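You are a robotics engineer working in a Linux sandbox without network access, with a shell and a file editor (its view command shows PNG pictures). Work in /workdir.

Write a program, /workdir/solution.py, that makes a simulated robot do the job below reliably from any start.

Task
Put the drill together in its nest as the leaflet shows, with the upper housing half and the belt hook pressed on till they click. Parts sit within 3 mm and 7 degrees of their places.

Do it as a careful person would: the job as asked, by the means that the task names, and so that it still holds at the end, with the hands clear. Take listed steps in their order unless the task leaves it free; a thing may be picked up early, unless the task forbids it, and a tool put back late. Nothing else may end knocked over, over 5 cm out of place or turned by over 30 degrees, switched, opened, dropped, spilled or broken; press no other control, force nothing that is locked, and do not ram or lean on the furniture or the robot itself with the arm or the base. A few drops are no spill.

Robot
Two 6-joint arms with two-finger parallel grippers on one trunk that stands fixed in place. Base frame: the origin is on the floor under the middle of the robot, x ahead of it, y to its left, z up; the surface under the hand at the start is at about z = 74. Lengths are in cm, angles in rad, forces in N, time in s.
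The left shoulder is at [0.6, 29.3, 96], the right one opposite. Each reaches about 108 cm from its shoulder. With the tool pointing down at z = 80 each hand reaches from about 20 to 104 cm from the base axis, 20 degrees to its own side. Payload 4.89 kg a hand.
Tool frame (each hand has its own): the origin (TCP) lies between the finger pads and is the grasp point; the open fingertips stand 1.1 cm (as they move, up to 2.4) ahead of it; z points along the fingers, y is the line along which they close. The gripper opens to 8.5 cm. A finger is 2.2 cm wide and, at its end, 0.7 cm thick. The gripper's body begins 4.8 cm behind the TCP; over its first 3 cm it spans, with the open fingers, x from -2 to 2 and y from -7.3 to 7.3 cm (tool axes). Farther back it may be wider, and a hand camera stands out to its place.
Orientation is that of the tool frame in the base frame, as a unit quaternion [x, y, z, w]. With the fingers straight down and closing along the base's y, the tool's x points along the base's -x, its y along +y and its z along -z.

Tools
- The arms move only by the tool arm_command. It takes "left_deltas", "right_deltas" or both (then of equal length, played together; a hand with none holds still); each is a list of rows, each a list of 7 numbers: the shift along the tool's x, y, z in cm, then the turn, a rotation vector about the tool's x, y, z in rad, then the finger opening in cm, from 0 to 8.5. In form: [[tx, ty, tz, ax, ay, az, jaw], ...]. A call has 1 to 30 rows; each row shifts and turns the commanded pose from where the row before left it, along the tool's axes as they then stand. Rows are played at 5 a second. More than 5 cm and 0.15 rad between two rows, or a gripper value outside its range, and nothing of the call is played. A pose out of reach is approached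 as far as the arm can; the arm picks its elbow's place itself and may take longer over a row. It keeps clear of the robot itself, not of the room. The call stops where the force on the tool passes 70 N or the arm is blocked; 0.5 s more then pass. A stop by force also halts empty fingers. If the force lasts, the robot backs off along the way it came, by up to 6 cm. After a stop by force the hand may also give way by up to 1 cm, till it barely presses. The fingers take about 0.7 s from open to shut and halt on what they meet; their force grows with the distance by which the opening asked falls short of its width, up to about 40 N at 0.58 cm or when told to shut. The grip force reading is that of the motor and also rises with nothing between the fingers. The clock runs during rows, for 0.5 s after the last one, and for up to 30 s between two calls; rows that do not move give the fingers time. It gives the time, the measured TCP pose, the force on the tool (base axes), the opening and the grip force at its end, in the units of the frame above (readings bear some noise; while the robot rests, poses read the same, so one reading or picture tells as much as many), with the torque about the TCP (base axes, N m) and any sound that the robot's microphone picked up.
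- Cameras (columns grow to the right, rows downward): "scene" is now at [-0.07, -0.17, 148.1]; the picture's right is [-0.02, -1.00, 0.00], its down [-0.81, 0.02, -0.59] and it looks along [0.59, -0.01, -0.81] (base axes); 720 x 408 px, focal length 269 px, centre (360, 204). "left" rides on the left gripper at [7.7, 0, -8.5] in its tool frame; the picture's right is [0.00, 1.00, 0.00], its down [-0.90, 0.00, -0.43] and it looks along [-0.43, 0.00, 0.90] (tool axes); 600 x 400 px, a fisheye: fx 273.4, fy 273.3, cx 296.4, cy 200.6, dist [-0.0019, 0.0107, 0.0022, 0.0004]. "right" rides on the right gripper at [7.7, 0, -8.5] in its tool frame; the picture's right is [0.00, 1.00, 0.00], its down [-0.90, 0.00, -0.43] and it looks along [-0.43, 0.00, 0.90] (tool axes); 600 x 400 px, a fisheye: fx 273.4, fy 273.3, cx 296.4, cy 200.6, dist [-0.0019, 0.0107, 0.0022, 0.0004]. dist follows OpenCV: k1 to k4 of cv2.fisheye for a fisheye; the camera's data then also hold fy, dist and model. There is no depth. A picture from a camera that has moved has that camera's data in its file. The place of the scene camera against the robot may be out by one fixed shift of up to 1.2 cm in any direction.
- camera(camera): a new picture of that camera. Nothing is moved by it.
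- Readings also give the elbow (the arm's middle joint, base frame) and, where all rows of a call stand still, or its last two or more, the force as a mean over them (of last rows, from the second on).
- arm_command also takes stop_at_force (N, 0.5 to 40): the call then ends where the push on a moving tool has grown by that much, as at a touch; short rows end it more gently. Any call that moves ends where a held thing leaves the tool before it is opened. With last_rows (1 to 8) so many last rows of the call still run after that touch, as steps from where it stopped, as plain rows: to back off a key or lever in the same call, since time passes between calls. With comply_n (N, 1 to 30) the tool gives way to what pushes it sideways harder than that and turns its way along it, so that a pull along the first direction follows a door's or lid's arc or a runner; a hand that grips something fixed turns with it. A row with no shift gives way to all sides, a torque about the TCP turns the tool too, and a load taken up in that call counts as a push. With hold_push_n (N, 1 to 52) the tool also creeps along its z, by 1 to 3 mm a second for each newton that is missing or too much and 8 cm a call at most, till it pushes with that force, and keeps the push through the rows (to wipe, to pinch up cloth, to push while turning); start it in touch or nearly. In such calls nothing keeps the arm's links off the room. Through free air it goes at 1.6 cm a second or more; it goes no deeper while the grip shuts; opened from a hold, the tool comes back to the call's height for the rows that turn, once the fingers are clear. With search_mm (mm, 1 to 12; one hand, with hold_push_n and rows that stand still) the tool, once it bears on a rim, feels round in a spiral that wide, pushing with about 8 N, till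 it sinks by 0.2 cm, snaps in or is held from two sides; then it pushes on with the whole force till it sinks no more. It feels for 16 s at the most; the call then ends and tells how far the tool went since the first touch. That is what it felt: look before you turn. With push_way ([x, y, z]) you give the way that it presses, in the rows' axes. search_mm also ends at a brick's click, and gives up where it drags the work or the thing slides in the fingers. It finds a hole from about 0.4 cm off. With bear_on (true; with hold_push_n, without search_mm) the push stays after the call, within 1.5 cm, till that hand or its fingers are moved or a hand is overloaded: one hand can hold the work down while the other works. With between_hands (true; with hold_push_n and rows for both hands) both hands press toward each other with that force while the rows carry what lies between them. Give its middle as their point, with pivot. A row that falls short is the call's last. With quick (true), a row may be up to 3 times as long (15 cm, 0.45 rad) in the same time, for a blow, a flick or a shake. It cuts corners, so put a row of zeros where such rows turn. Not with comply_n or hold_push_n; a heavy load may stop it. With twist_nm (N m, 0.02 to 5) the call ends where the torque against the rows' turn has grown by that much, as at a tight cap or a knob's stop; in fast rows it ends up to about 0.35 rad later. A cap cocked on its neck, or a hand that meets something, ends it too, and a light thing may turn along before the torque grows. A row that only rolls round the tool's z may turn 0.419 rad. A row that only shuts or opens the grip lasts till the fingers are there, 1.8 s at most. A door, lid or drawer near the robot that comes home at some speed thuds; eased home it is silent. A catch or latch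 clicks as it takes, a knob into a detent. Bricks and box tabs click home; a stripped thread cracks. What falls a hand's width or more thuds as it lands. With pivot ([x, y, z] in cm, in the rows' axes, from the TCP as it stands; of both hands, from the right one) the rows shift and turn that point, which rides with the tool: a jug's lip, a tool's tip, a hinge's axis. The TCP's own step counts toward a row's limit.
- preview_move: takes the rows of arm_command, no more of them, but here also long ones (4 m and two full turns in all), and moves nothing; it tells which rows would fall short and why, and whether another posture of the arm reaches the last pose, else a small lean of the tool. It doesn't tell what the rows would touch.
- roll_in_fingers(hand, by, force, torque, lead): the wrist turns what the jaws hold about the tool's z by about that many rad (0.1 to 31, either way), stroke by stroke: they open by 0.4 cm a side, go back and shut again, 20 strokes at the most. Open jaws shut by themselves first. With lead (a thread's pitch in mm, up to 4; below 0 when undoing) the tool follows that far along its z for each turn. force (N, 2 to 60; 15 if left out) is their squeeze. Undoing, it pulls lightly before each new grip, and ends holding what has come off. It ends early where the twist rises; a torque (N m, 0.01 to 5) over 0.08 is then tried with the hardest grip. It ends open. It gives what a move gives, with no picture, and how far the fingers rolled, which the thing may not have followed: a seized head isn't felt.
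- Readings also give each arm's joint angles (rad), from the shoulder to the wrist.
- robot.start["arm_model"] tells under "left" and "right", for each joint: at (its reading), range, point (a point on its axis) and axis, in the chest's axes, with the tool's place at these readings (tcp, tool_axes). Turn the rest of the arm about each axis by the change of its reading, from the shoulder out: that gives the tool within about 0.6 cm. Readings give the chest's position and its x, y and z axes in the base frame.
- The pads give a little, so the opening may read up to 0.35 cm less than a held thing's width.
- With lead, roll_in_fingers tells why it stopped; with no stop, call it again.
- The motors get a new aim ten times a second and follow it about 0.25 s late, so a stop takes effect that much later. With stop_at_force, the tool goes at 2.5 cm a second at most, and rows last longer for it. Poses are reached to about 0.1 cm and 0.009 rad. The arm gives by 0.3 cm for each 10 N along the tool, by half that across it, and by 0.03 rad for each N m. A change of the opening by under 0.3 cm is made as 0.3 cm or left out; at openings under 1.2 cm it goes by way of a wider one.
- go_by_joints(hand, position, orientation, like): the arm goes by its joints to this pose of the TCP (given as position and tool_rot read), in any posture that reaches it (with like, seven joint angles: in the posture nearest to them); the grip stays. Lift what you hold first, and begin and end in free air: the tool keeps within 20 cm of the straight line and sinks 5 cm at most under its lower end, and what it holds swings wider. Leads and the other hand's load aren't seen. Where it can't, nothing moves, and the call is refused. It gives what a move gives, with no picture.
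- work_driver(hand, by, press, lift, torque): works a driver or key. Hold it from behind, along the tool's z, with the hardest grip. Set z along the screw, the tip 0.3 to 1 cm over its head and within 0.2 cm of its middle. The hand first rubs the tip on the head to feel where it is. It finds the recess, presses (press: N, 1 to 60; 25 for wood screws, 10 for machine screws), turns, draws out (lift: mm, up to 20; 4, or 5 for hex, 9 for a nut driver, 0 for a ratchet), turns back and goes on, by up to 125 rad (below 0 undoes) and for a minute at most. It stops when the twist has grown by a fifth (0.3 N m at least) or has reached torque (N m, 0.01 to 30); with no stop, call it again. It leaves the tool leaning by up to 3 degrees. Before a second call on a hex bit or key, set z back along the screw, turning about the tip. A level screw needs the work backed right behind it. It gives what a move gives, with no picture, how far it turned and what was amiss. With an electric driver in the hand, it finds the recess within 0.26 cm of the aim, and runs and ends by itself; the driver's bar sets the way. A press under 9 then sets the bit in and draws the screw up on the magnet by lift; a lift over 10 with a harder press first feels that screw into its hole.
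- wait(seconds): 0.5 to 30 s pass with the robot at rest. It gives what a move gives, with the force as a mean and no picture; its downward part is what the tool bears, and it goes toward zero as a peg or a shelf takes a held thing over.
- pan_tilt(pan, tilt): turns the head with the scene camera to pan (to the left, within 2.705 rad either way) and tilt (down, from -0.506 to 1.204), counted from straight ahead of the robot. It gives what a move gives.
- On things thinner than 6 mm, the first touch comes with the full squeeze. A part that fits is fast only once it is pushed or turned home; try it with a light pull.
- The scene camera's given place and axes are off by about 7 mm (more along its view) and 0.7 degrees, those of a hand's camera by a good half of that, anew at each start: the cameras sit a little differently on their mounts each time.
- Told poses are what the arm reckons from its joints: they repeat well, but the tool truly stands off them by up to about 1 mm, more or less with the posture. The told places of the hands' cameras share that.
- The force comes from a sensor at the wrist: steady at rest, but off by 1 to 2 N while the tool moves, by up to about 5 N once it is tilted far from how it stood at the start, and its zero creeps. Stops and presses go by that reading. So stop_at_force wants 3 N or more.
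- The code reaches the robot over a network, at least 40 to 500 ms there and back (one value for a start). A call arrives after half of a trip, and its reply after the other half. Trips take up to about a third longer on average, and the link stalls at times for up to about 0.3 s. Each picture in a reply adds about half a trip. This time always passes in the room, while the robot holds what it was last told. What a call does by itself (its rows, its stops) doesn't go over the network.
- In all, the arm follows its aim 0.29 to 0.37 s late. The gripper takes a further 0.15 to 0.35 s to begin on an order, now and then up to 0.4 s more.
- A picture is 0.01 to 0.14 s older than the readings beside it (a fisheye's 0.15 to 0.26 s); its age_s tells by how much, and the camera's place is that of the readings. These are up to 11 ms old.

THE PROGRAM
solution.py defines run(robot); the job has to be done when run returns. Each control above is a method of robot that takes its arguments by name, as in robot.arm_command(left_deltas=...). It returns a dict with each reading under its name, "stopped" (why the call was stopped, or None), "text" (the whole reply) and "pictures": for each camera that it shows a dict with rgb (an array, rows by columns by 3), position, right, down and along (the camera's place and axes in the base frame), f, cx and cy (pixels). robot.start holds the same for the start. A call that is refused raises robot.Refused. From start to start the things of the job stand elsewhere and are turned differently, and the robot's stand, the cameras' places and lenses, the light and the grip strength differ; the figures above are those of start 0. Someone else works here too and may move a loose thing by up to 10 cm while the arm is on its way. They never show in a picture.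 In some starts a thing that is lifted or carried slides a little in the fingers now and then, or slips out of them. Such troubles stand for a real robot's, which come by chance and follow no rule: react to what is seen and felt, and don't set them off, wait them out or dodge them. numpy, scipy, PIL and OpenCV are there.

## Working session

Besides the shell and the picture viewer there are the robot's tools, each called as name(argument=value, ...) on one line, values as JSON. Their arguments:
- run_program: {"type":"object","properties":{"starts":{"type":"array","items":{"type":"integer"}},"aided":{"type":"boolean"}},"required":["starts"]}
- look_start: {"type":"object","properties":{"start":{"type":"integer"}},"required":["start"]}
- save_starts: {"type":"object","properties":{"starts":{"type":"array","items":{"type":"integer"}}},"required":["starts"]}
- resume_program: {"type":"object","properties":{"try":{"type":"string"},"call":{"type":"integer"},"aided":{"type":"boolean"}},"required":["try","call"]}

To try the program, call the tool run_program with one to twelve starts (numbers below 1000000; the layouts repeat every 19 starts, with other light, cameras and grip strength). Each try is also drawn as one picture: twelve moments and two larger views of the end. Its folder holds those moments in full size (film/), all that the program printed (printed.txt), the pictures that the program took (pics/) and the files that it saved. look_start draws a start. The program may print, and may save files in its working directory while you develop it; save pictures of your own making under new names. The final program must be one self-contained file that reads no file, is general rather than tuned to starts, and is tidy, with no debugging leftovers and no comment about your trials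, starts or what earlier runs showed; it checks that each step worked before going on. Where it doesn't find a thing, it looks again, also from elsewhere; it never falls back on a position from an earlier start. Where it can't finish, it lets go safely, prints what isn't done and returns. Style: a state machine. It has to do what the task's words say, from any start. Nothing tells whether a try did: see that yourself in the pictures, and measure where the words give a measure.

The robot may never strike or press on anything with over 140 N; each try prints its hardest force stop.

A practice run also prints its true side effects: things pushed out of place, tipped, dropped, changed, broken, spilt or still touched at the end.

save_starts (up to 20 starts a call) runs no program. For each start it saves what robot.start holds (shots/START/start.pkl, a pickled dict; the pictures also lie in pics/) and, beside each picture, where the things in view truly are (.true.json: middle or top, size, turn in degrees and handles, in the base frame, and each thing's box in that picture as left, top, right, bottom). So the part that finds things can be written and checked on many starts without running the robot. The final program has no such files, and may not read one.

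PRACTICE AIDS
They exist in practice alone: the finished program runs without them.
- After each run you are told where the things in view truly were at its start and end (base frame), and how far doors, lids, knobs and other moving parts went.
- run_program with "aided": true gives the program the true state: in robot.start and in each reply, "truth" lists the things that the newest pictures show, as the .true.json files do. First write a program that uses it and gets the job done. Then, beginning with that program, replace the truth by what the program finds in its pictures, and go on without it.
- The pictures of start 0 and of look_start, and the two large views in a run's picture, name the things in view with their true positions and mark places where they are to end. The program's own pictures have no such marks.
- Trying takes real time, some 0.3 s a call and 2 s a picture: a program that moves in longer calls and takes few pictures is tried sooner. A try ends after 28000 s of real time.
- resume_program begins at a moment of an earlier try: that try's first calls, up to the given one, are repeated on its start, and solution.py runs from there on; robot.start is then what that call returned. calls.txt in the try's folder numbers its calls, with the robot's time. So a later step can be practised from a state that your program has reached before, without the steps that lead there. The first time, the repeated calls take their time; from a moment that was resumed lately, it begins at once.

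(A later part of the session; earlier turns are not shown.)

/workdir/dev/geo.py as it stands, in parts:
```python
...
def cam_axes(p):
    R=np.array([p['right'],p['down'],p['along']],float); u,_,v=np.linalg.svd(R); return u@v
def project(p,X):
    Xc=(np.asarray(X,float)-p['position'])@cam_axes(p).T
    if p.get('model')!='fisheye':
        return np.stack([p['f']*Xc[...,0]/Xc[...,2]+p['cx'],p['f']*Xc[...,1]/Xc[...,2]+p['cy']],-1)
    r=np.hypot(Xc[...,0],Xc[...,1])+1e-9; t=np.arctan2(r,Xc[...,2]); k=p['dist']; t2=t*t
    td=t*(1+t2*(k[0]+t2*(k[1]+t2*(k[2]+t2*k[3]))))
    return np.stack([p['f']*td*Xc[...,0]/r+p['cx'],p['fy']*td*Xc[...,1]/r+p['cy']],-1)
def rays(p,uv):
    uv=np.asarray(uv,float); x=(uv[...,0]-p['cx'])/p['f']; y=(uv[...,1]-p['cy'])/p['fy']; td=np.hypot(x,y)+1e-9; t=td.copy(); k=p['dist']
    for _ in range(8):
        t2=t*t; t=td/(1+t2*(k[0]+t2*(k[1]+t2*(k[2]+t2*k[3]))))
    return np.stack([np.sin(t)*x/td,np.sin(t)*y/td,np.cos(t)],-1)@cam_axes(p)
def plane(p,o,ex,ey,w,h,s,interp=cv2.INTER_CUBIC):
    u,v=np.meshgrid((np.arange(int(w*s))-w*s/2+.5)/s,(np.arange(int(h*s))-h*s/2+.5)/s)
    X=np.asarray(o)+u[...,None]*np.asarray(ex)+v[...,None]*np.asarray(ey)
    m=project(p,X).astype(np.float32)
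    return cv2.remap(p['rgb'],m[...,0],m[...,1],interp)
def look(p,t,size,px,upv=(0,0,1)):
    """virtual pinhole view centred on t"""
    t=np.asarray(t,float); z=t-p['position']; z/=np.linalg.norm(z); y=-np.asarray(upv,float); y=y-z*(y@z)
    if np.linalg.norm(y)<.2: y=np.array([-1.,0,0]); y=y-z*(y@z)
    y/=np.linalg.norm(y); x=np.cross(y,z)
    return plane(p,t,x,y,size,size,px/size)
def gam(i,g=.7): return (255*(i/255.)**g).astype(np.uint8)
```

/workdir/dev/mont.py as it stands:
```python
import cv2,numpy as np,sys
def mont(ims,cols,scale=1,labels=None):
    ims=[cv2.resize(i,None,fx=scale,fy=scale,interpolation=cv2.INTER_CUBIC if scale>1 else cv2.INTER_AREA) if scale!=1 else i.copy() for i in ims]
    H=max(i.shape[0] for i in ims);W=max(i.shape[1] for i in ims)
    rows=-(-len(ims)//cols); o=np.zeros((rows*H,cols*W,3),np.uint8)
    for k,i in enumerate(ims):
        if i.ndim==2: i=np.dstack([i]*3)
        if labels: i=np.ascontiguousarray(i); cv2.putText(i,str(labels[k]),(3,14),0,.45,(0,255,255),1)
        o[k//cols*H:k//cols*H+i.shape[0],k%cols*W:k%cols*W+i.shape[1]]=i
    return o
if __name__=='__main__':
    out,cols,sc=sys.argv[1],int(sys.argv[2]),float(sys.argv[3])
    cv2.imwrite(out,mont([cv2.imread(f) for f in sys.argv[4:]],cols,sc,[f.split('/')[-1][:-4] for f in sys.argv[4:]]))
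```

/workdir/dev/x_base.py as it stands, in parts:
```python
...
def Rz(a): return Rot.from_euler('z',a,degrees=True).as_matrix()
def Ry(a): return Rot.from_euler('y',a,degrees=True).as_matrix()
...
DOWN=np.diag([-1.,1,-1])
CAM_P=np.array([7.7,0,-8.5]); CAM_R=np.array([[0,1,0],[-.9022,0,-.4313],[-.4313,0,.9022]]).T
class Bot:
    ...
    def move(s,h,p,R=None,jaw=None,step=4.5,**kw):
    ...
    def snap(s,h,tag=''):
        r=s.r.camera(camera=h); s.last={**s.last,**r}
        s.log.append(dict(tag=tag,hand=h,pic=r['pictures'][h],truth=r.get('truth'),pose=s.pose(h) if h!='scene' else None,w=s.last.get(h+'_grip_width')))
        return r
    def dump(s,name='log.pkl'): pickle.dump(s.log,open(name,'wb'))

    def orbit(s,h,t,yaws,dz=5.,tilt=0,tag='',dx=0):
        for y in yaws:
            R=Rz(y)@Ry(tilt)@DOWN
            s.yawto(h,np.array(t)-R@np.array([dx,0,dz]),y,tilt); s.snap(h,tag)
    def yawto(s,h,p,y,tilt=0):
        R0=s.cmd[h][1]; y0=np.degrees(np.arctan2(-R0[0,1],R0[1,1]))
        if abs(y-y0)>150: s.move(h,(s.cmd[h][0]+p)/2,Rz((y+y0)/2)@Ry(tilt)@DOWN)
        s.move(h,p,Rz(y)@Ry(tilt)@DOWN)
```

View /workdir/v/a.png

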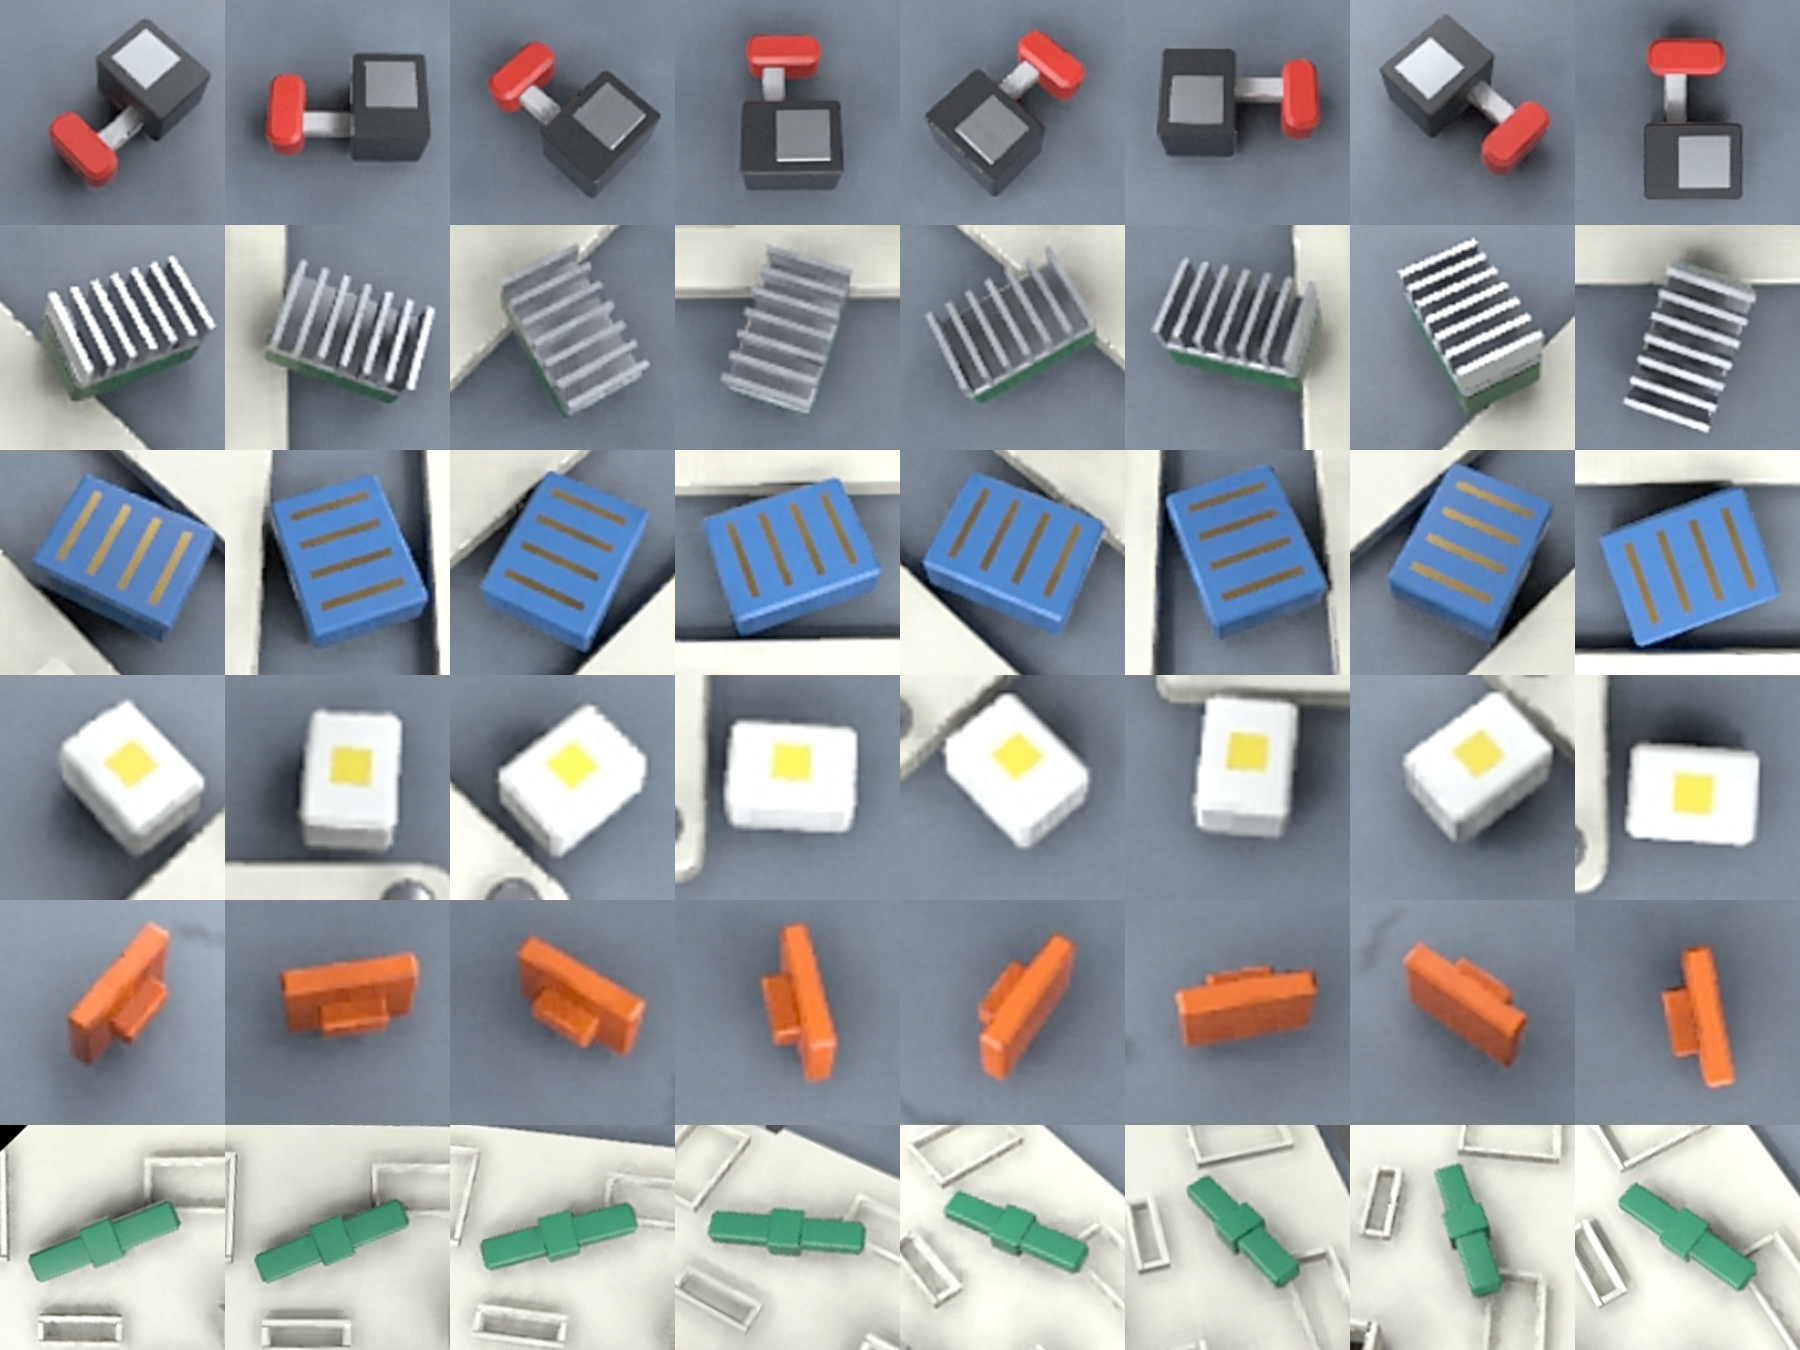

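```bash
cd /workdir; cat > dev/e4.py <<'E'
def run(robot):
    b=Bot(robot)
    T={t['name']:t for t in robot.start['truth']}
    b.move('right',[50,-65,105])
    h='left'
    def ring(t,n,dz,dx,yaws=(-135,-90,-45,0,45,90,135),tilt=0):
        t=np.array(t,float)
        b.yawto(h,[*b.cmd[h][0][:2],92],np.degrees(np.arctan2(-b.cmd[h][1][0,1],b.cmd[h][1][1,1])))
        b.yawto(h,[t[0],t[1],92],yaws[0])
        b.orbit(h,t,yaws,dz=dz,tag=n,dx=dx,tilt=tilt)
    def tops(ps,n,z,tilt=20):
        for p in ps:
            R=Ry(tilt)@DOWN
            b.yawto(h,np.array([p[0],p[1],z])-R@CAM_P,0,tilt); b.snap(h,n)
    ring([43.9,22.6,74.7],'belt hook',5,2)
    ring([43.9,22.6,74.7],'belt hook',3,-2,yaws=(90,0,-90))
    tops([(43.9,22.6)],'belt hook',88)
    ring([57.6,33.5,76.3],'upper housing half',9,0)
    tops([(57.6,33.5),(57,27),(57,40)],'upper housing half',93)
    ring([59.4,13,76.3],'lower housing half',9,0)
    tops([(59.4,13),(52,13),(52,10),(52,16),(56,15),(60,15),(63,15),(66,16),(66,13),(66,9)],'lower housing half',91.5)
    ring([66,13,77],'lower housing half',4.5,2,yaws=(-135,-90,0,90,135))
    ring([59,15,77],'lower housing half',4.5,2,yaws=(135,90,0,-90,-135))
    ring([52,14,77],'lower housing half',4.5,2,yaws=(-135,-90,0,90,135))
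    ring([58,-10,76],'nest',12,0)
    tops([(52,-3),(65,-3),(65,-15),(58,-10)],'nest',95)
    ring([49.8,-16.3,77.2],'drive unit',8,0,yaws=(-110,-20,70))
    b.dump()
E
cat dev/x_base.py dev/e4.py > solution.py; python3 -c "
import sys; sys.path.insert(0,'dev')
from x_base import *
print(Ry(20)@DOWN@CAM_R, Ry(20)@DOWN@CAM_P)"
```

```text
[[ 0.          0.99530397  0.09671885]
 [ 1.          0.          0.        ]
 [ 0.          0.09671885 -0.99530397]] [-4.32846196  0.         10.62094238]
```

run_program(starts=[0], aided=true)

```text
start 0: the program ran to its end; ended at 214 s after 154 calls; force stops 0; side effects: none; picture: runs/006_start0/film.png
truly, at the start (base frame, cm): lower housing half middle [59.4, 13.0, 76.3], turned -90.0 degrees; drive unit middle [49.8, -16.3, 77.2], turned -21.0 degrees; speed trigger middle [62.7, -53.9, 74.9], turned -33.0 degrees; motor controller middle [43.0, -45.5, 74.9], turned 87.0 degrees; terminal block middle [45.0, -37.9, 75.4], turned -113.0 degrees; lamp module middle [65.2, -15.5, 75.7], turned 62.0 degrees; gear selector middle [62.1, -34.9, 74.9], turned -101.0 degrees; reversing bar middle [51.5, -48.5, 77.4], turned -90.0 degrees; upper housing half middle [57.6, 33.5, 76.3], turned -169.0 degrees; belt hook middle [43.9, 22.6, 74.7], turned -178.0 degrees
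truly, at the end (base frame, cm): lower housing half middle [59.4, 13.0, 76.3], turned -90.0 degrees; drive unit middle [49.8, -16.3, 77.2], turned -21.0 degrees; speed trigger middle [62.7, -53.9, 74.9], turned -33.0 degrees; motor controller middle [43.0, -45.5, 74.9], turned 87.0 degrees; terminal block middle [45.0, -37.9, 75.4], turned -113.0 degrees; lamp module middle [65.2, -15.5, 75.7], turned 62.0 degrees; gear selector middle [62.1, -34.9, 74.9], turned -101.0 degrees; reversing bar middle [51.5, -48.5, 77.4], turned -90.0 degrees; belt hook middle [43.9, 22.6, 74.7], turned -178.0 degrees; leaflet middle [89.7, -16.1, 87.3], turned -94.0 degrees
short left [ 69.32846196 -15.          84.37905762] 0.7235397700701695
```

```bash
cd /workdir; python3 -c "
import pickle,cv2,sys
sys.path.insert(0,'dev')
from mont import *
from geo import *
L=pickle.load(open('runs/006_start0/log.pkl','rb'))
print([(i,l['tag'][:3]) for i,l in enumerate(L)])
ims=[]
for l in L[:11]:
    T={t['name']:t for t in l['truth']}[l['tag']]
    ims.append(gam(look(l['pic'],T['centre'],7.5,300))[...,::-1])
a=mont(ims,6)
ims=[L[i]['pic']['rgb'][...,::-1] for i in (18,12,14,28,29,35)]
cv2.imwrite('v/a.png',np.vstack([a,mont(ims,3)]))
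"
```

```text
[(0, 'bel'), (1, 'bel'), (2, 'bel'), (3, 'bel'), (4, 'bel'), (5, 'bel'), (6, 'bel'), (7, 'bel'), (8, 'bel'), (9, 'bel'), (10, 'bel'), (11, 'upp'), (12, 'upp'), (13, 'upp'), (14, 'upp'), (15, 'upp'), (16, 'upp'), (17, 'upp'), (18, 'upp'), (19, 'upp'), (20, 'upp'), (21, 'low'), (22, 'low'), (23, 'low'), (24, 'low'), (25, 'low'), (26, 'low'), (27, 'low'), (28, 'low'), (29, 'low'), (30, 'low'), (31, 'low'), (32, 'low'), (33, 'low'), (34, 'low'), (35, 'low'), (36, 'low'), (37, 'low'), (38, 'low'), (39, 'low'), (40, 'low'), (41, 'low'), (42, 'low'), (43, 'low'), (44, 'low'), (45, 'low'), (46, 'low'), (47, 'low'), (48, 'low'), (49, 'low'), (50, 'low'), (51, 'low'), (52, 'low'), (53, 'nes'), (54, 'nes'), (55, 'nes'), (56, 'nes'), (57, 'nes'), (58, 'nes'), (59, 'nes'), (60, 'nes'), (61, 'nes'), (62, 'nes'), (63, 'nes'), (64, 'dri'), (65, 'dri'), (66, 'dri')]
```

View /workdir/v/a.png

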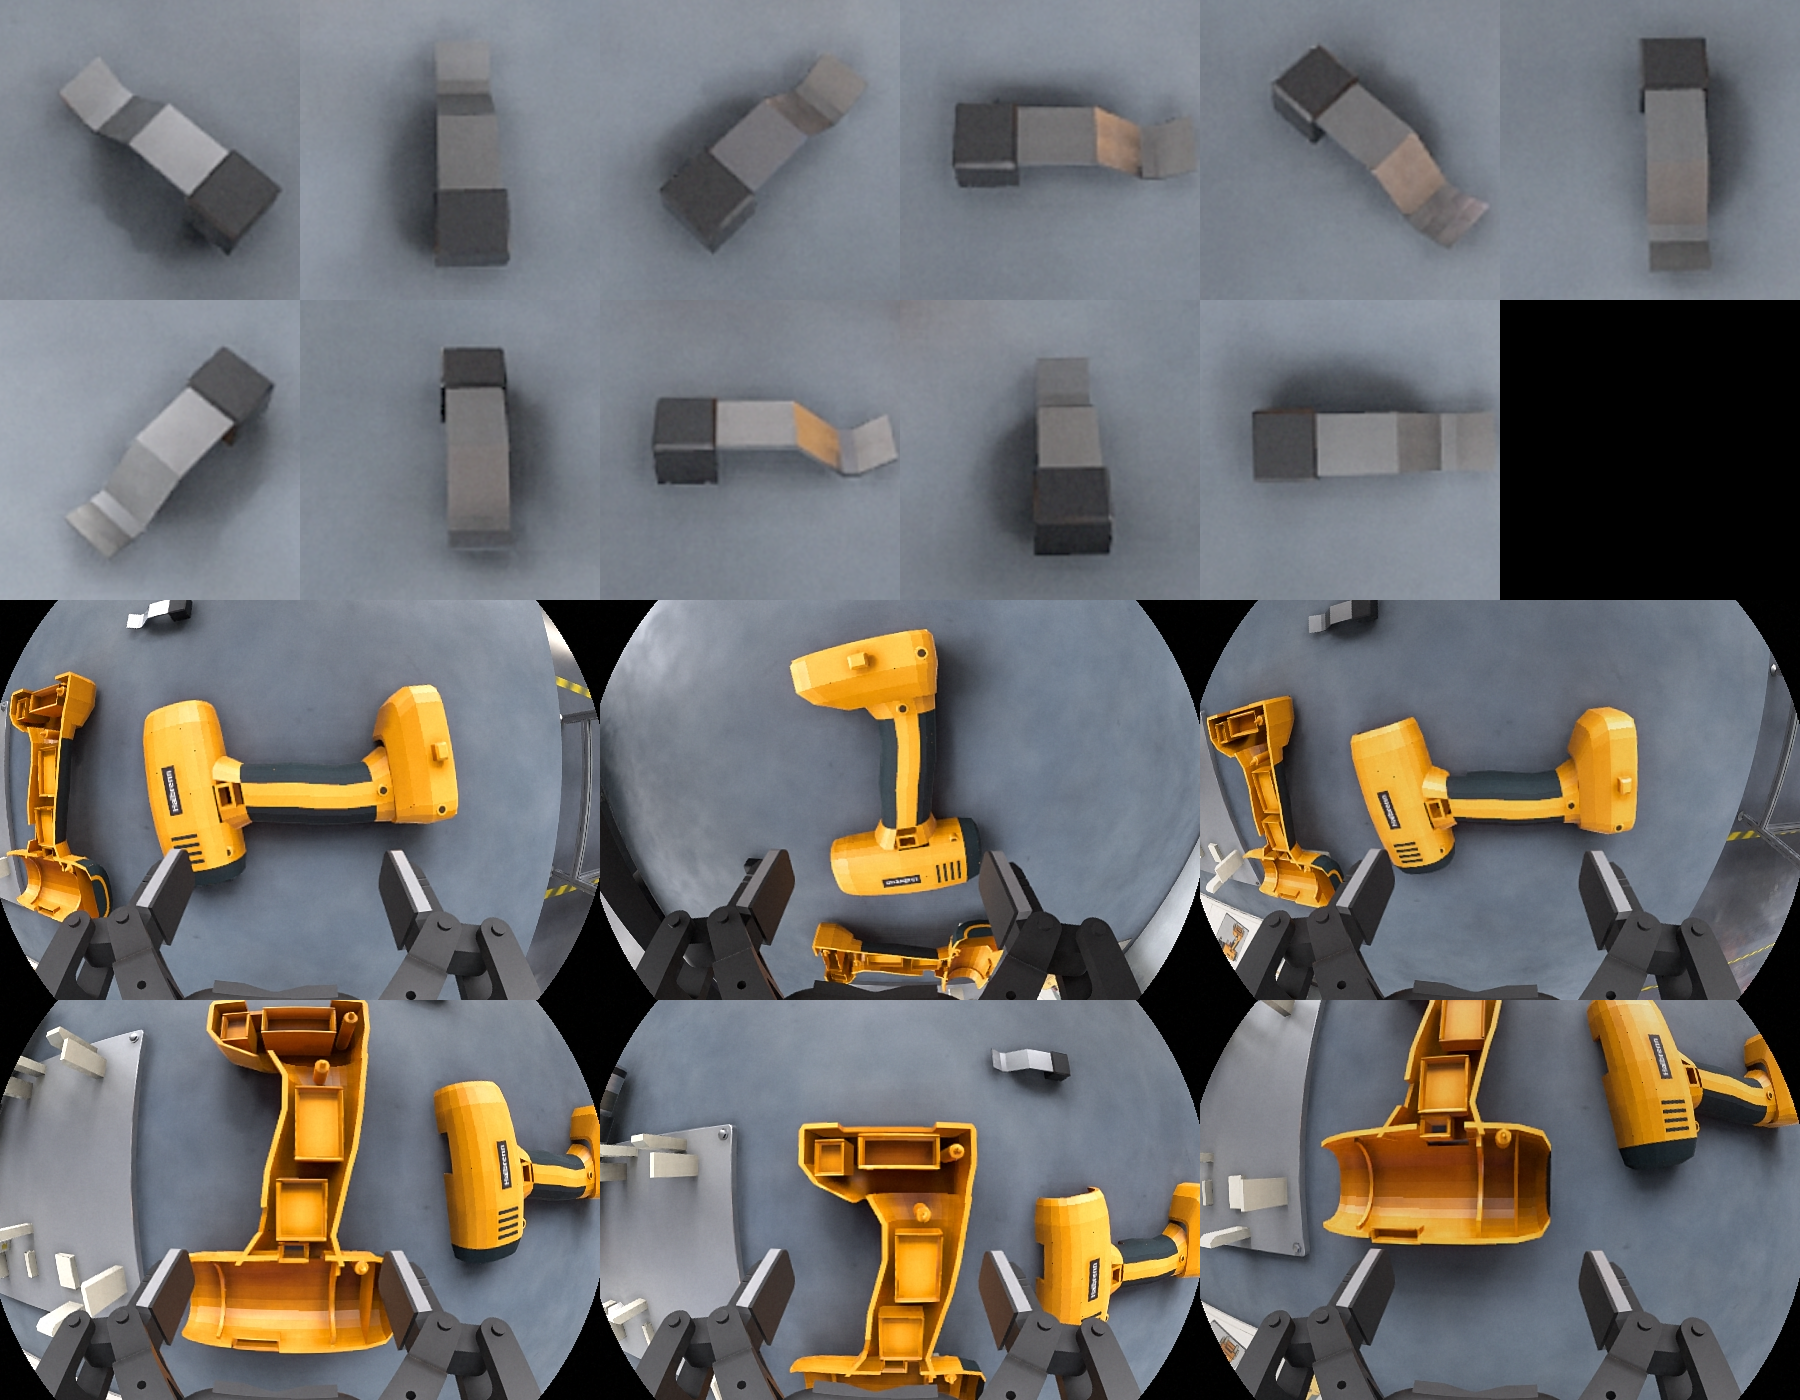

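```bash
cd /workdir; python3 -c "
import pickle,cv2,sys
sys.path.insert(0,'dev')
from x_base import *
from geo import *
np.set_printoptions(precision=3,suppress=True,linewidth=150)
for f in ('006_start0','005_start2'):
  L=pickle.load(open(f'runs/{f}/log.pkl','rb'))
  A=[]
  for l in L:
    p,R=l['pose']; c=l['pic']
    A.append([*(R.T@(c['position']-p)),*np.degrees(Rot.from_matrix(R.T@cam_axes(c).T@CAM_R.T).as_rotvec()),c['age_s']])
  A=np.array(A); print(A[:12]); print(A.mean(0),A.std(0))
"
```

```text
[[ 7.61   0.152 -8.476  0.042  0.042  0.069  0.237]
 [ 7.584  0.029 -8.439 -0.027  0.015 -0.069  0.235]
 [ 7.531 -0.053 -8.46  -0.046  0.065 -0.043  0.222]
 [ 7.623 -0.132 -8.465 -0.062  0.12  -0.003  0.22 ]
 [ 7.719 -0.133 -8.472 -0.033  0.043 -0.009  0.218]
 [ 7.794 -0.061 -8.498  0.036  0.092 -0.012  0.249]
 [ 7.813  0.032 -8.474  0.008  0.072  0.018  0.237]
 [ 7.796 -0.062 -8.512 -0.033  0.054 -0.021  0.223]
 [ 7.593 -0.122 -8.465 -0.079  0.089 -0.058  0.218]
 [ 7.558  0.067 -8.451  0.066  0.038  0.021  0.236]
 [ 7.64  -0.117 -8.486 -0.007  0.028  0.031  0.231]
 [ 7.663  0.102 -8.489  0.063  0.084 -0.1    0.246]]
[ 7.664 -0.04  -8.482 -0.003  0.063  0.002  0.234] [0.086 0.091 0.017 0.044 0.048 0.052 0.01 ]
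[[ 7.66   0.106 -8.433 -0.031 -0.045  0.018  0.186]
 [ 7.65   0.106 -8.455 -0.04   0.067 -0.002  0.172]
 [ 7.678  0.059 -8.445 -0.208  0.058 -0.024  0.168]
 [ 7.644  0.067 -8.415 -0.18   0.052 -0.018  0.181]
 [ 7.65   0.086 -8.456 -0.02   0.068 -0.018  0.167]
 [ 7.648  0.05  -8.484 -0.192  0.134 -0.049  0.176]
 [ 7.7    0.072 -8.505 -0.17   0.143 -0.049  0.185]
 [ 7.643  0.157 -8.47  -0.034  0.109  0.008  0.161]
 [ 7.63   0.047 -8.432 -0.185  0.09  -0.035  0.183]
 [ 7.668  0.137 -8.451 -0.041  0.137  0.015  0.163]
 [ 7.651  0.058 -8.443 -0.173  0.053 -0.061  0.162]
 [ 7.616  0.09  -8.495 -0.149  0.094 -0.062  0.183]]
[ 7.674  0.035 -8.48  -0.033  0.079 -0.088  0.173] [0.056 0.062 0.022 0.075 0.049 0.056 0.009]
```

```bash
cd /workdir; python3 -c "
import pickle,cv2,sys
sys.path.insert(0,'dev')
from x_base import *
from geo import *
np.set_printoptions(precision=3,suppress=True,linewidth=150)
for f in ('006_start0','005_start2'):
  L=pickle.load(open(f'runs/{f}/log.pkl','rb'))
  A=[]
  for l in L:
    p,R=l['pose']; c=l['pic']; Rc=cam_axes(c).T@CAM_R.T
    A.append([*p,np.degrees(np.arctan2(-R[0,1],R[1,1])),*(c['position']-p-Rc@CAM_P),*np.degrees(Rot.from_matrix(Rc@R.T).as_rotvec())])
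  A=np.array(A); print(A[::4]); print(A.mean(0),A.std(0))
"
```

```text
[[  42.43    21.24    79.78  -134.972    0.037   -0.155   -0.03     0.059    0.      -0.069]
 [  45.27    24.03    79.73    45.028    0.072   -0.108   -0.033   -0.007    0.053    0.008]
 [  41.88    22.64    77.8     -0.115    0.094   -0.103   -0.046    0.079    0.089    0.058]
 [  57.54    33.56    85.36   -90.       0.037   -0.097   -0.043    0.101    0.032   -0.046]
 [  57.55    33.56    85.33    90.       0.071   -0.069   -0.039    0.005   -0.048    0.017]
 [  61.25    40.11    82.44     0.246    0.017   -0.09    -0.027   -0.012    0.032   -0.031]
 [  59.38    13.15    85.37     0.229    0.077   -0.131   -0.024   -0.025    0.068    0.015]
 [  63.78    13.1     80.91     0.206    0.047   -0.131   -0.03    -0.009    0.08     0.094]
 [  60.31    15.07    80.92     0.338    0.027   -0.109   -0.049    0.085    0.078   -0.019]
 [  70.31    13.11    80.89     0.319    0.046   -0.097   -0.02    -0.019    0.086    0.013]
 [  68.01    13.12    81.51     0.344    0.064   -0.099   -0.027   -0.016    0.02    -0.019]
 [  59.      17.11    81.55    90.       0.023   -0.111   -0.021   -0.089   -0.013    0.005]
 [  50.6     12.66    81.54  -134.972    0.04    -0.108   -0.04     0.017   -0.046   -0.004]
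 [  50.62    15.47    81.6    135.333    0.042   -0.114   -0.04    -0.055   -0.025   -0.063]
 [  58.08    -9.96    88.01     0.458    0.06    -0.12    -0.022    0.017    0.096   -0.105]
 [  56.37    -2.95    84.42     0.431    0.077   -0.139   -0.021    0.007   -0.029    0.02 ]
 [  49.82   -16.22    85.26  -109.95     0.039   -0.105   -0.031    0.026    0.008   -0.068]]
[57.043 13.07  82.869 -0.737  0.05  -0.117 -0.032  0.02   0.021 -0.005] [ 7.469 14.201  2.831 79.009  0.018  0.019  0.014  0.068  0.052  0.052]
[[ 83.24  -10.59  100.75    2.957   0.068   0.112   0.021   0.03   -0.044   0.022]
 [ 81.57   21.3   100.83    2.955   0.059   0.095   0.017  -0.013   0.067   0.025]
 [ 78.79   -2.82   92.74    2.796   0.091   0.084   0.023   0.032   0.091   0.184]
 [ 74.87   21.02   87.85    2.819   0.073   0.107   0.006   0.059   0.135   0.227]
 [ 43.23   -9.71   79.97    0.115   0.      0.12   -0.007   0.058   0.085   0.121]
 [ 48.92   -9.69   80.97    0.115   0.017   0.07   -0.022  -0.017   0.018   0.076]
 [ 49.26  -30.55   80.24    0.229   0.043   0.114  -0.047   0.005   0.095   0.091]
 [ 54.95  -30.52   81.22    0.459   0.007   0.11   -0.022  -0.064   0.132   0.124]
 [ 63.18  -16.68   79.61    0.344   0.025   0.097  -0.036   0.05    0.127   0.098]
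 [ 68.9   -16.61   80.6     0.344   0.027   0.137   0.007   0.066   0.108   0.148]
 [ 66.96  -34.64   79.39    0.458   0.004   0.109  -0.052   0.023   0.009   0.02 ]
 [ 72.62  -34.62   80.4     0.23    0.008   0.122  -0.062   0.077   0.061   0.066]
 [ 83.1   -23.17   79.77    0.458  -0.013   0.082  -0.031   0.003   0.085   0.014]
 [ 88.84  -23.14   80.75    0.573   0.004   0.107  -0.007   0.05    0.018   0.164]
 [ 53.56  -33.37   83.52   -0.23    0.005   0.104  -0.019   0.042   0.025   0.11 ]
 [ 59.22  -33.38   83.44   -0.23    0.013   0.084  -0.024   0.069   0.065   0.123]]
[ 63.38  -18.172  83.55    0.742   0.022   0.095  -0.017   0.031   0.034   0.109] [14.537 15.833  6.405 74.7    0.031  0.021  0.022  0.067  0.066  0.058]
```

```bash
cd /workdir; cat > dev/ba.py <<'E'
import pickle,cv2,sys,numpy as np
sys.path.insert(0,'dev')
from x_base import *
from geo import *
from scipy.optimize import least_squares
np.set_printoptions(precision=3,suppress=True,linewidth=150)
def corrected(p,x,pose=None):
    q=dict(p); A=cam_axes(p).T   # cam->base
    q['position']=p['position']+A@x[:3]
    B=A@Rot.from_rotvec(x[3:6]).as_matrix()
    q['right'],q['down'],q['along']=B.T
    if len(x)>6:
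        q['f']=p['f']*(1+x[6]); q['fy']=p['fy']*(1+x[6]); q['cx']=p['cx']+x[7]; q['cy']=p['cy']+x[8]; q['dist']=np.array(p['dist'])+[x[9],0,0,0]
    return q
def matches(L):
    sift=cv2.SIFT_create(contrastThreshold=.008,nfeatures=1500); F=[]
    for l in L:
        p=l['pic']; c=p['position']; s=273/(c[2]-75)*1.2; W=700/s
        o=np.array([*(c+p['along']*(75-c[2])/p['along'][2]*.6)[:2],75]); o[:2]=c[:2]+(o[:2]-c[:2])
        im=plane(p,o,[1,0,0],[0,-1,0],W,W,s)
        m=np.zeros((400,600),np.uint8); cv2.circle(m,(296,200),285,255,-1); m[235:,:215]=0; m[235:,370:]=0; m[340:]=0; m[:5]=0
        mk=plane({**p,'rgb':m},o,[1,0,0],[0,-1,0],W,W,s,cv2.INTER_NEAREST); mk=cv2.erode(mk,np.ones((11,11)))
        k,d=sift.detectAndCompute(cv2.cvtColor(im,cv2.COLOR_RGB2GRAY),mk)
        uv=np.array([q.pt for q in k])-.25; n=im.shape[0]; sz=np.array([q.size for q in k]); keep=sz<7
        X=o+((uv[:,0]-W*s/2+.5)/s)[:,None]*[1,0,0]+((uv[:,1]-W*s/2+.5)/s)[:,None]*[0,-1,0]
        F.append((project(p,X)[keep],d[keep],np.array([q.angle for q in k])[keep]))
    M=[]; bf=cv2.BFMatcher()
    for i in range(len(L)):
        for j in range(i):
            ci,cj=L[i]['pic']['position'],L[j]['pic']['position']
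            if np.linalg.norm(ci-cj)>20 or len(F[i][0])<3 or len(F[j][0])<3: continue
            mm=[a for a,b in bf.knnMatch(F[i][1],F[j][1],k=2) if a.distance<.7*b.distance and abs((F[i][2][a.queryIdx]-F[j][2][a.trainIdx]+180)%360-180)<25]
            if len(mm)>=4: M.append((i,j,F[i][0][[a.queryIdx for a in mm]],F[j][0][[a.trainIdx for a in mm]]))
    return M
def resid(x,L,M,pts=False):
    P=[corrected(l['pic'],x) for l in L]; r=[];Z=[]
    for i,j,a,b in M:
        da,db=rays(P[i],a),rays(P[j],b); t=P[j]['position']-P[i]['position']; t/=np.linalg.norm(t)
        na,nb=np.cross(t,da),np.cross(t,db)
        r.append(273*(na*db).sum(1)/np.sqrt((na**2).sum(1)+(nb**2).sum(1)))
    return np.concatenate(r)
if __name__=='__main__':
    f=sys.argv[1]; L=[l for l in pickle.load(open(f'runs/{f}/log.pkl','rb')) if l['tag']!='leaf']
    M=matches(L); print(len(M),sum(len(m[2]) for m in M))
    x=np.zeros(6)
    for sc in (3,1,.4): x=least_squares(resid,x,args=(L,M),loss='cauchy',f_scale=sc,x_scale=[.1]*3+[.01]*3).x; print(x[:3],np.degrees(x[3:]),np.median(abs(resid(x,L,M))))
    y=least_squares(resid,np.r_[x,0,0,0,0],args=(L,M),loss='cauchy',f_scale=.4,x_scale=[.1]*3+[.01]*4+[1,1,.01]).x; print(y[:3],np.degrees(y[3:6]),y[6:],np.median(abs(resid(y,L,M))))
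    pickle.dump((x,y,M),open(f'runs/{f}/ba.pkl','wb'))
E
time python3 dev/ba.py 006_start0; time python3 dev/ba.py 005_start2
```

```text
932 15266
[ 0.582 -0.088  0.389] [-0.008 -0.316 -0.123] 0.6491193175357384
[ 0.589 -0.1    0.388] [-0.056 -0.345 -0.115] 0.647396874304976
[ 0.594 -0.1    0.386] [-0.059 -0.362 -0.116] 0.650011884740338
[ 0.579 -0.109  0.368] [ 0.002 -0.813 -0.156] [ 0.002 -2.345 -0.431 -0.002] 0.6315617823787806
447 5465
[ 0.172  1.264 -2.173] [ 0.551 -0.046  0.133] 10.176837520023087
[ 0.219  0.129 -0.089] [ 0.031 -0.208  0.09 ] 10.417137050513084
[ 0.24  -0.114  0.351] [-0.09  -0.284  0.071] 10.43126746734425
[ 0.229 -0.445  0.832] [-0.126 -0.658  0.053] [ 0.009 -1.967 -0.564 -0.005] 10.416974021781618
real	0m35.581s
user	0m42.809s
sys	0m0.652s

real	0m23.940s
user	0m29.229s
sys	0m0.180s
```

```bash
cd /workdir; cat > dev/meas.py <<'E'
import pickle,cv2,sys,numpy as np
sys.path.insert(0,'dev')
from ba import *
from mont import mont
def load(f,x=None):
    L=pickle.load(open(f'runs/{f}/log.pkl','rb'))
    if x is None: x=pickle.load(open(f'runs/{f}/ba.pkl','rb'))[0]
    for l in L: l['pic']=corrected(l['pic'],x)
    return L
def grid(p,c,yaw,box,z,s,g=.8,step=1,lines=False):
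    """object-frame ortho view; box=(x0,x1,y0,y1), z absolute"""
    R=Rz(yaw); x0,x1,y0,y1=box
    o=np.array([c[0],c[1],z])+R@[(x0+x1)/2,(y0+y1)/2,0]
    im=np.ascontiguousarray(gam(plane(p,o,R[:,0],-R[:,1],x1-x0,y1-y0,s),g)[...,::-1])
    for x in np.arange(np.ceil(x0),x1,step):
        u=int(round((x-x0)*s-.5)); cv2.putText(im,'%g'%x,(u-6,12),0,.4,(255,255,255),1)
        for y in np.arange(np.ceil(y0),y1,step):
            v=int(round((y1-y)*s-.5)); cv2.drawMarker(im,(u,v),(255,0,0),cv2.MARKER_CROSS,5,1)
    for y in np.arange(np.ceil(y0),y1,step): cv2.putText(im,'%g'%y,(1,int((y1-y)*s)+4),0,.4,(255,255,255),1)
    return im
E
python3 -c "
import sys; sys.path.insert(0,'dev')
from meas import *
L=load('006_start0'); c=[59.4,13]
x,y,M=pickle.load(open('runs/006_start0/ba.pkl','rb'))
L0=pickle.load(open('runs/006_start0/log.pkl','rb'))
print([(i,j,len(a),round(float(np.median(resid(x,L0,[(i,j,a,b)]))),2),round(float(np.std(resid(x,L0,[(i,j,a,b)]).clip(-2,2))),2)) for i,j,a,b in M if len(a)>50][:60])
ims=[grid(L[36]['pic'],c,-90,(-7,7,2,11),78.5,70),grid(L[37]['pic'],c,-90,(-7,7,2,11),78.5,70),grid(L[33]['pic'],c,-90,(-7,7,-4,5),78.5,70),grid(L[29]['pic'],c,-90,(-7,7,-11,-2),78.5,70)]
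ims=[grid(L[35]['pic'],c,-90,(-7,7,2,11),78.5,65),grid(L[36]['pic'],c,-90,(-7,7,2,11),78.5,65),grid(L[32]['pic'],c,-90,(-7,7,-4,5),78.5,65),grid(L[29]['pic'],c,-90,(-7,7,-11,-2),78.5,65)]
cv2.imwrite('v/a.png',mont(ims,2))
"
```

```text
[(16, 15, 53, 0.27, 0.98), (17, 16, 62, -0.11, 0.62), (19, 16, 69, -0.06, 0.77), (23, 21, 54, 0.03, 0.98), (30, 29, 57, 0.09, 1.0), (33, 21, 51, -0.17, 0.81), (33, 23, 52, 0.3, 1.0), (33, 28, 86, -0.05, 0.93), (33, 32, 58, 0.12, 0.9), (34, 21, 74, -0.11, 0.93), (34, 33, 94, -0.02, 0.76), (35, 21, 86, 0.0, 0.9), (35, 33, 61, -0.14, 0.53), (35, 34, 103, -0.07, 0.76), (36, 21, 73, -0.26, 0.84), (36, 33, 58, -0.09, 1.0), (36, 34, 56, -0.08, 0.99), (36, 35, 74, -0.14, 0.89), (39, 35, 52, -0.27, 1.08), (41, 27, 55, -0.32, 1.16), (44, 26, 55, 0.21, 1.14), (45, 28, 51, 0.11, 1.07), (45, 32, 70, 0.02, 0.85), (46, 22, 66, -0.02, 0.88), (47, 21, 69, -0.18, 0.88), (47, 34, 58, 0.04, 0.88), (47, 35, 62, 0.19, 0.98), (48, 32, 51, 0.05, 1.02)]
```

View /workdir/v/a.png

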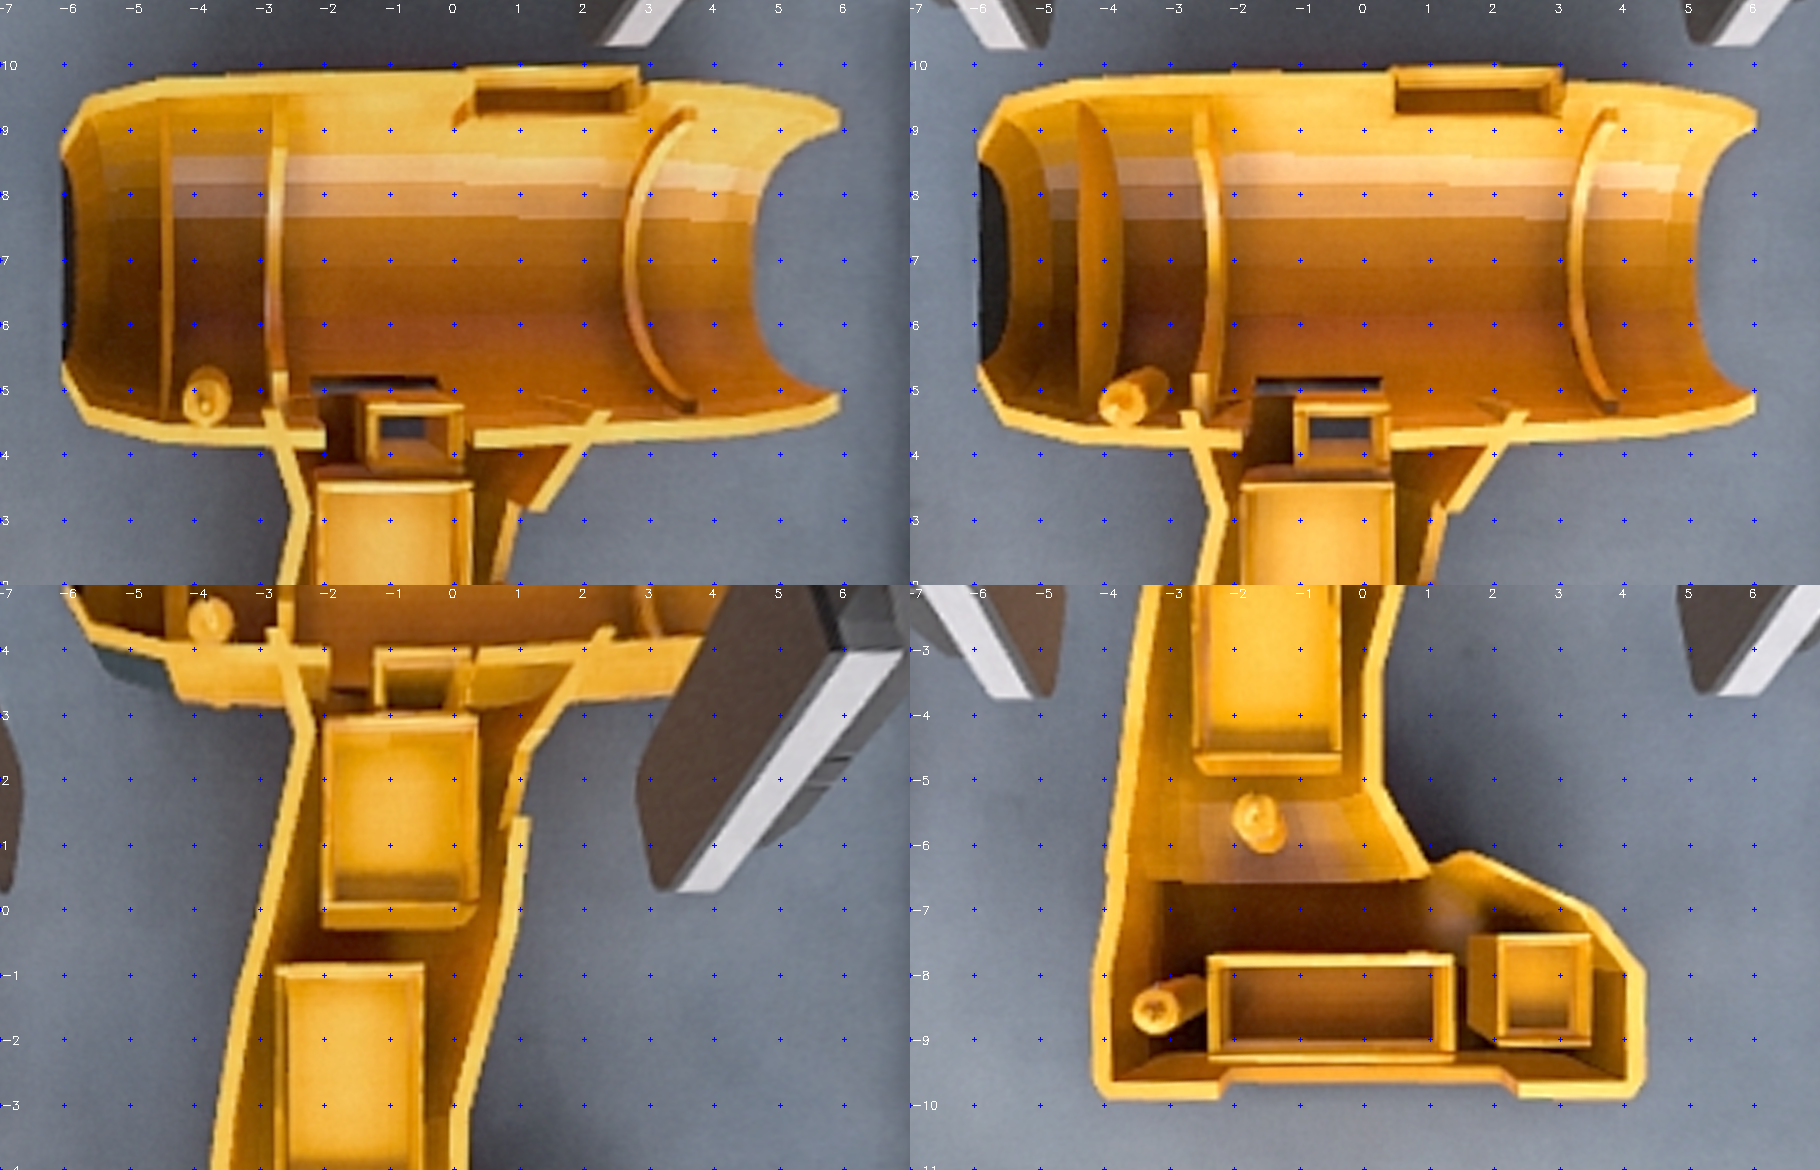

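```bash
cd /workdir; cat >> dev/meas.py <<'E'
def validmask():
    m=np.zeros((400,600),np.uint8); cv2.circle(m,(296,200),300,255,-1); m[240:,:205]=0; m[240:,370:]=0; m[350:]=0; m[:2]=0; return m
VM=validmask()
def stack(Ls,c,yaw,box,z,s,maxd=22):
    R=Rz(yaw); x0,x1,y0,y1=box; o=np.array([c[0],c[1],z])+R@[(x0+x1)/2,(y0+y1)/2,0]; A=[];W=[]
    for l in Ls:
        p=l['pic']
        if 'g' not in l:
            f=cv2.GaussianBlur(np.sqrt(p['rgb'].astype(np.float32)),(0,0),.6); l['g']=f
        im=plane({**p,'rgb':l['g']},o,R[:,0],-R[:,1],x1-x0,y1-y0,s); m=plane({**p,'rgb':VM},o,R[:,0],-R[:,1],x1-x0,y1-y0,s,cv2.INTER_NEAREST)>0
        d=np.linalg.norm(p['position']-o)
        if d>maxd: continue
        A.append(im);W.append(m/d**2)
    return np.array(A),np.array(W,np.float32)
def sweep(Ls,c,yaw,box,zs,s,win=2.,maxd=22):
    best=None;sc=[];ims=[]
    for z in zs:
        A,W=stack(Ls,c,yaw,box,z,s,maxd); g=A.sum(-1)
        gx=np.gradient(g,axis=2);gy=np.gradient(g,axis=1); n=np.sqrt(gx**2+gy**2+.15**2); gx/=n;gy/=n
        w=W.sum(0)+1e-9; sc.append(cv2.GaussianBlur(np.hypot((gx*W).sum(0)/w,(gy*W).sum(0)/w)**2,(0,0),win)); ims.append((A*W[...,None]).sum(0)/w[...,None])
    return np.array(sc),np.array(ims)
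def annotate(im,box,s,step=1):
    im=np.ascontiguousarray(im); x0,x1,y0,y1=box
    for x in np.arange(np.ceil(x0),x1,step):
        u=int(round((x-x0)*s-.5)); cv2.putText(im,'%g'%x,(u-6,12),0,.4,(255,255,255),1)
        for y in np.arange(np.ceil(y0),y1,step):
            v=int(round((y1-y)*s-.5)); cv2.drawMarker(im,(u,v),(255,0,0),cv2.MARKER_CROSS,5,1)
    for y in np.arange(np.ceil(y0),y1,step): cv2.putText(im,'%g'%y,(1,int((y1-y)*s)+4),0,.4,(255,255,255),1)
    return im
def depthview(sc,zs,thr=.25):
    z=np.array(zs)[sc.argmax(0)]; col=cv2.applyColorMap(((z-zs[0])/(zs[-1]-zs[0])*255).astype(np.uint8),cv2.COLORMAP_TURBO)
    col[sc.max(0)<thr]=0
    bar=cv2.applyColorMap(np.tile(np.linspace(0,255,col.shape[1]).astype(np.uint8),(22,1)),cv2.COLORMAP_TURBO)
    for t in np.linspace(0,1,8)[:-1]: cv2.putText(bar,'%.2f'%(zs[0]+t*(zs[-1]-zs[0])),(int(t*col.shape[1]),15),0,.4,(255,255,255),1)
    col[-22:]=bar
    return col,z
E
python3 -c "
import sys; sys.path.insert(0,'dev')
from meas import *
L=load('006_start0'); c=[59.4,13]
zs=np.arange(76,79.01,.1); box=(-7,7,-11,11)
sc,ims=sweep(L[21:53],c,-90,box,zs,40,maxd=30)
col,z=depthview(sc,zs)
h=np.bincount(sc.argmax(0)[sc.max(0)>.3]); print(list(zip(zs.round(1).tolist(),h.tolist())))
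k=h.argmax()
allin=np.take_along_axis(ims,sc.argmax(0)[None,...,None],0)[0]
cv2.imwrite('v/a.png',np.hstack([annotate(col,box,40),annotate((ims[k]**2).clip(0,255).astype(np.uint8)[...,::-1],box,40),(allin**2).clip(0,255).astype(np.uint8)[...,::-1]]))
"
```

```text
[(76.0, 7334), (76.1, 2824), (76.2, 3293), (76.3, 2642), (76.4, 2591), (76.5, 2275), (76.6, 1947), (76.7, 2930), (76.8, 3210), (76.9, 2636), (77.0, 2830), (77.1, 3159), (77.2, 5058), (77.3, 4680), (77.4, 4444), (77.5, 3935), (77.6, 10054), (77.7, 14980), (77.8, 3641), (77.9, 3672), (78.0, 24315), (78.1, 13357), (78.2, 2297), (78.3, 936), (78.4, 599), (78.5, 149), (78.6, 25), (78.7, 22), (78.8, 61), (78.9, 37), (79.0, 6)]
```

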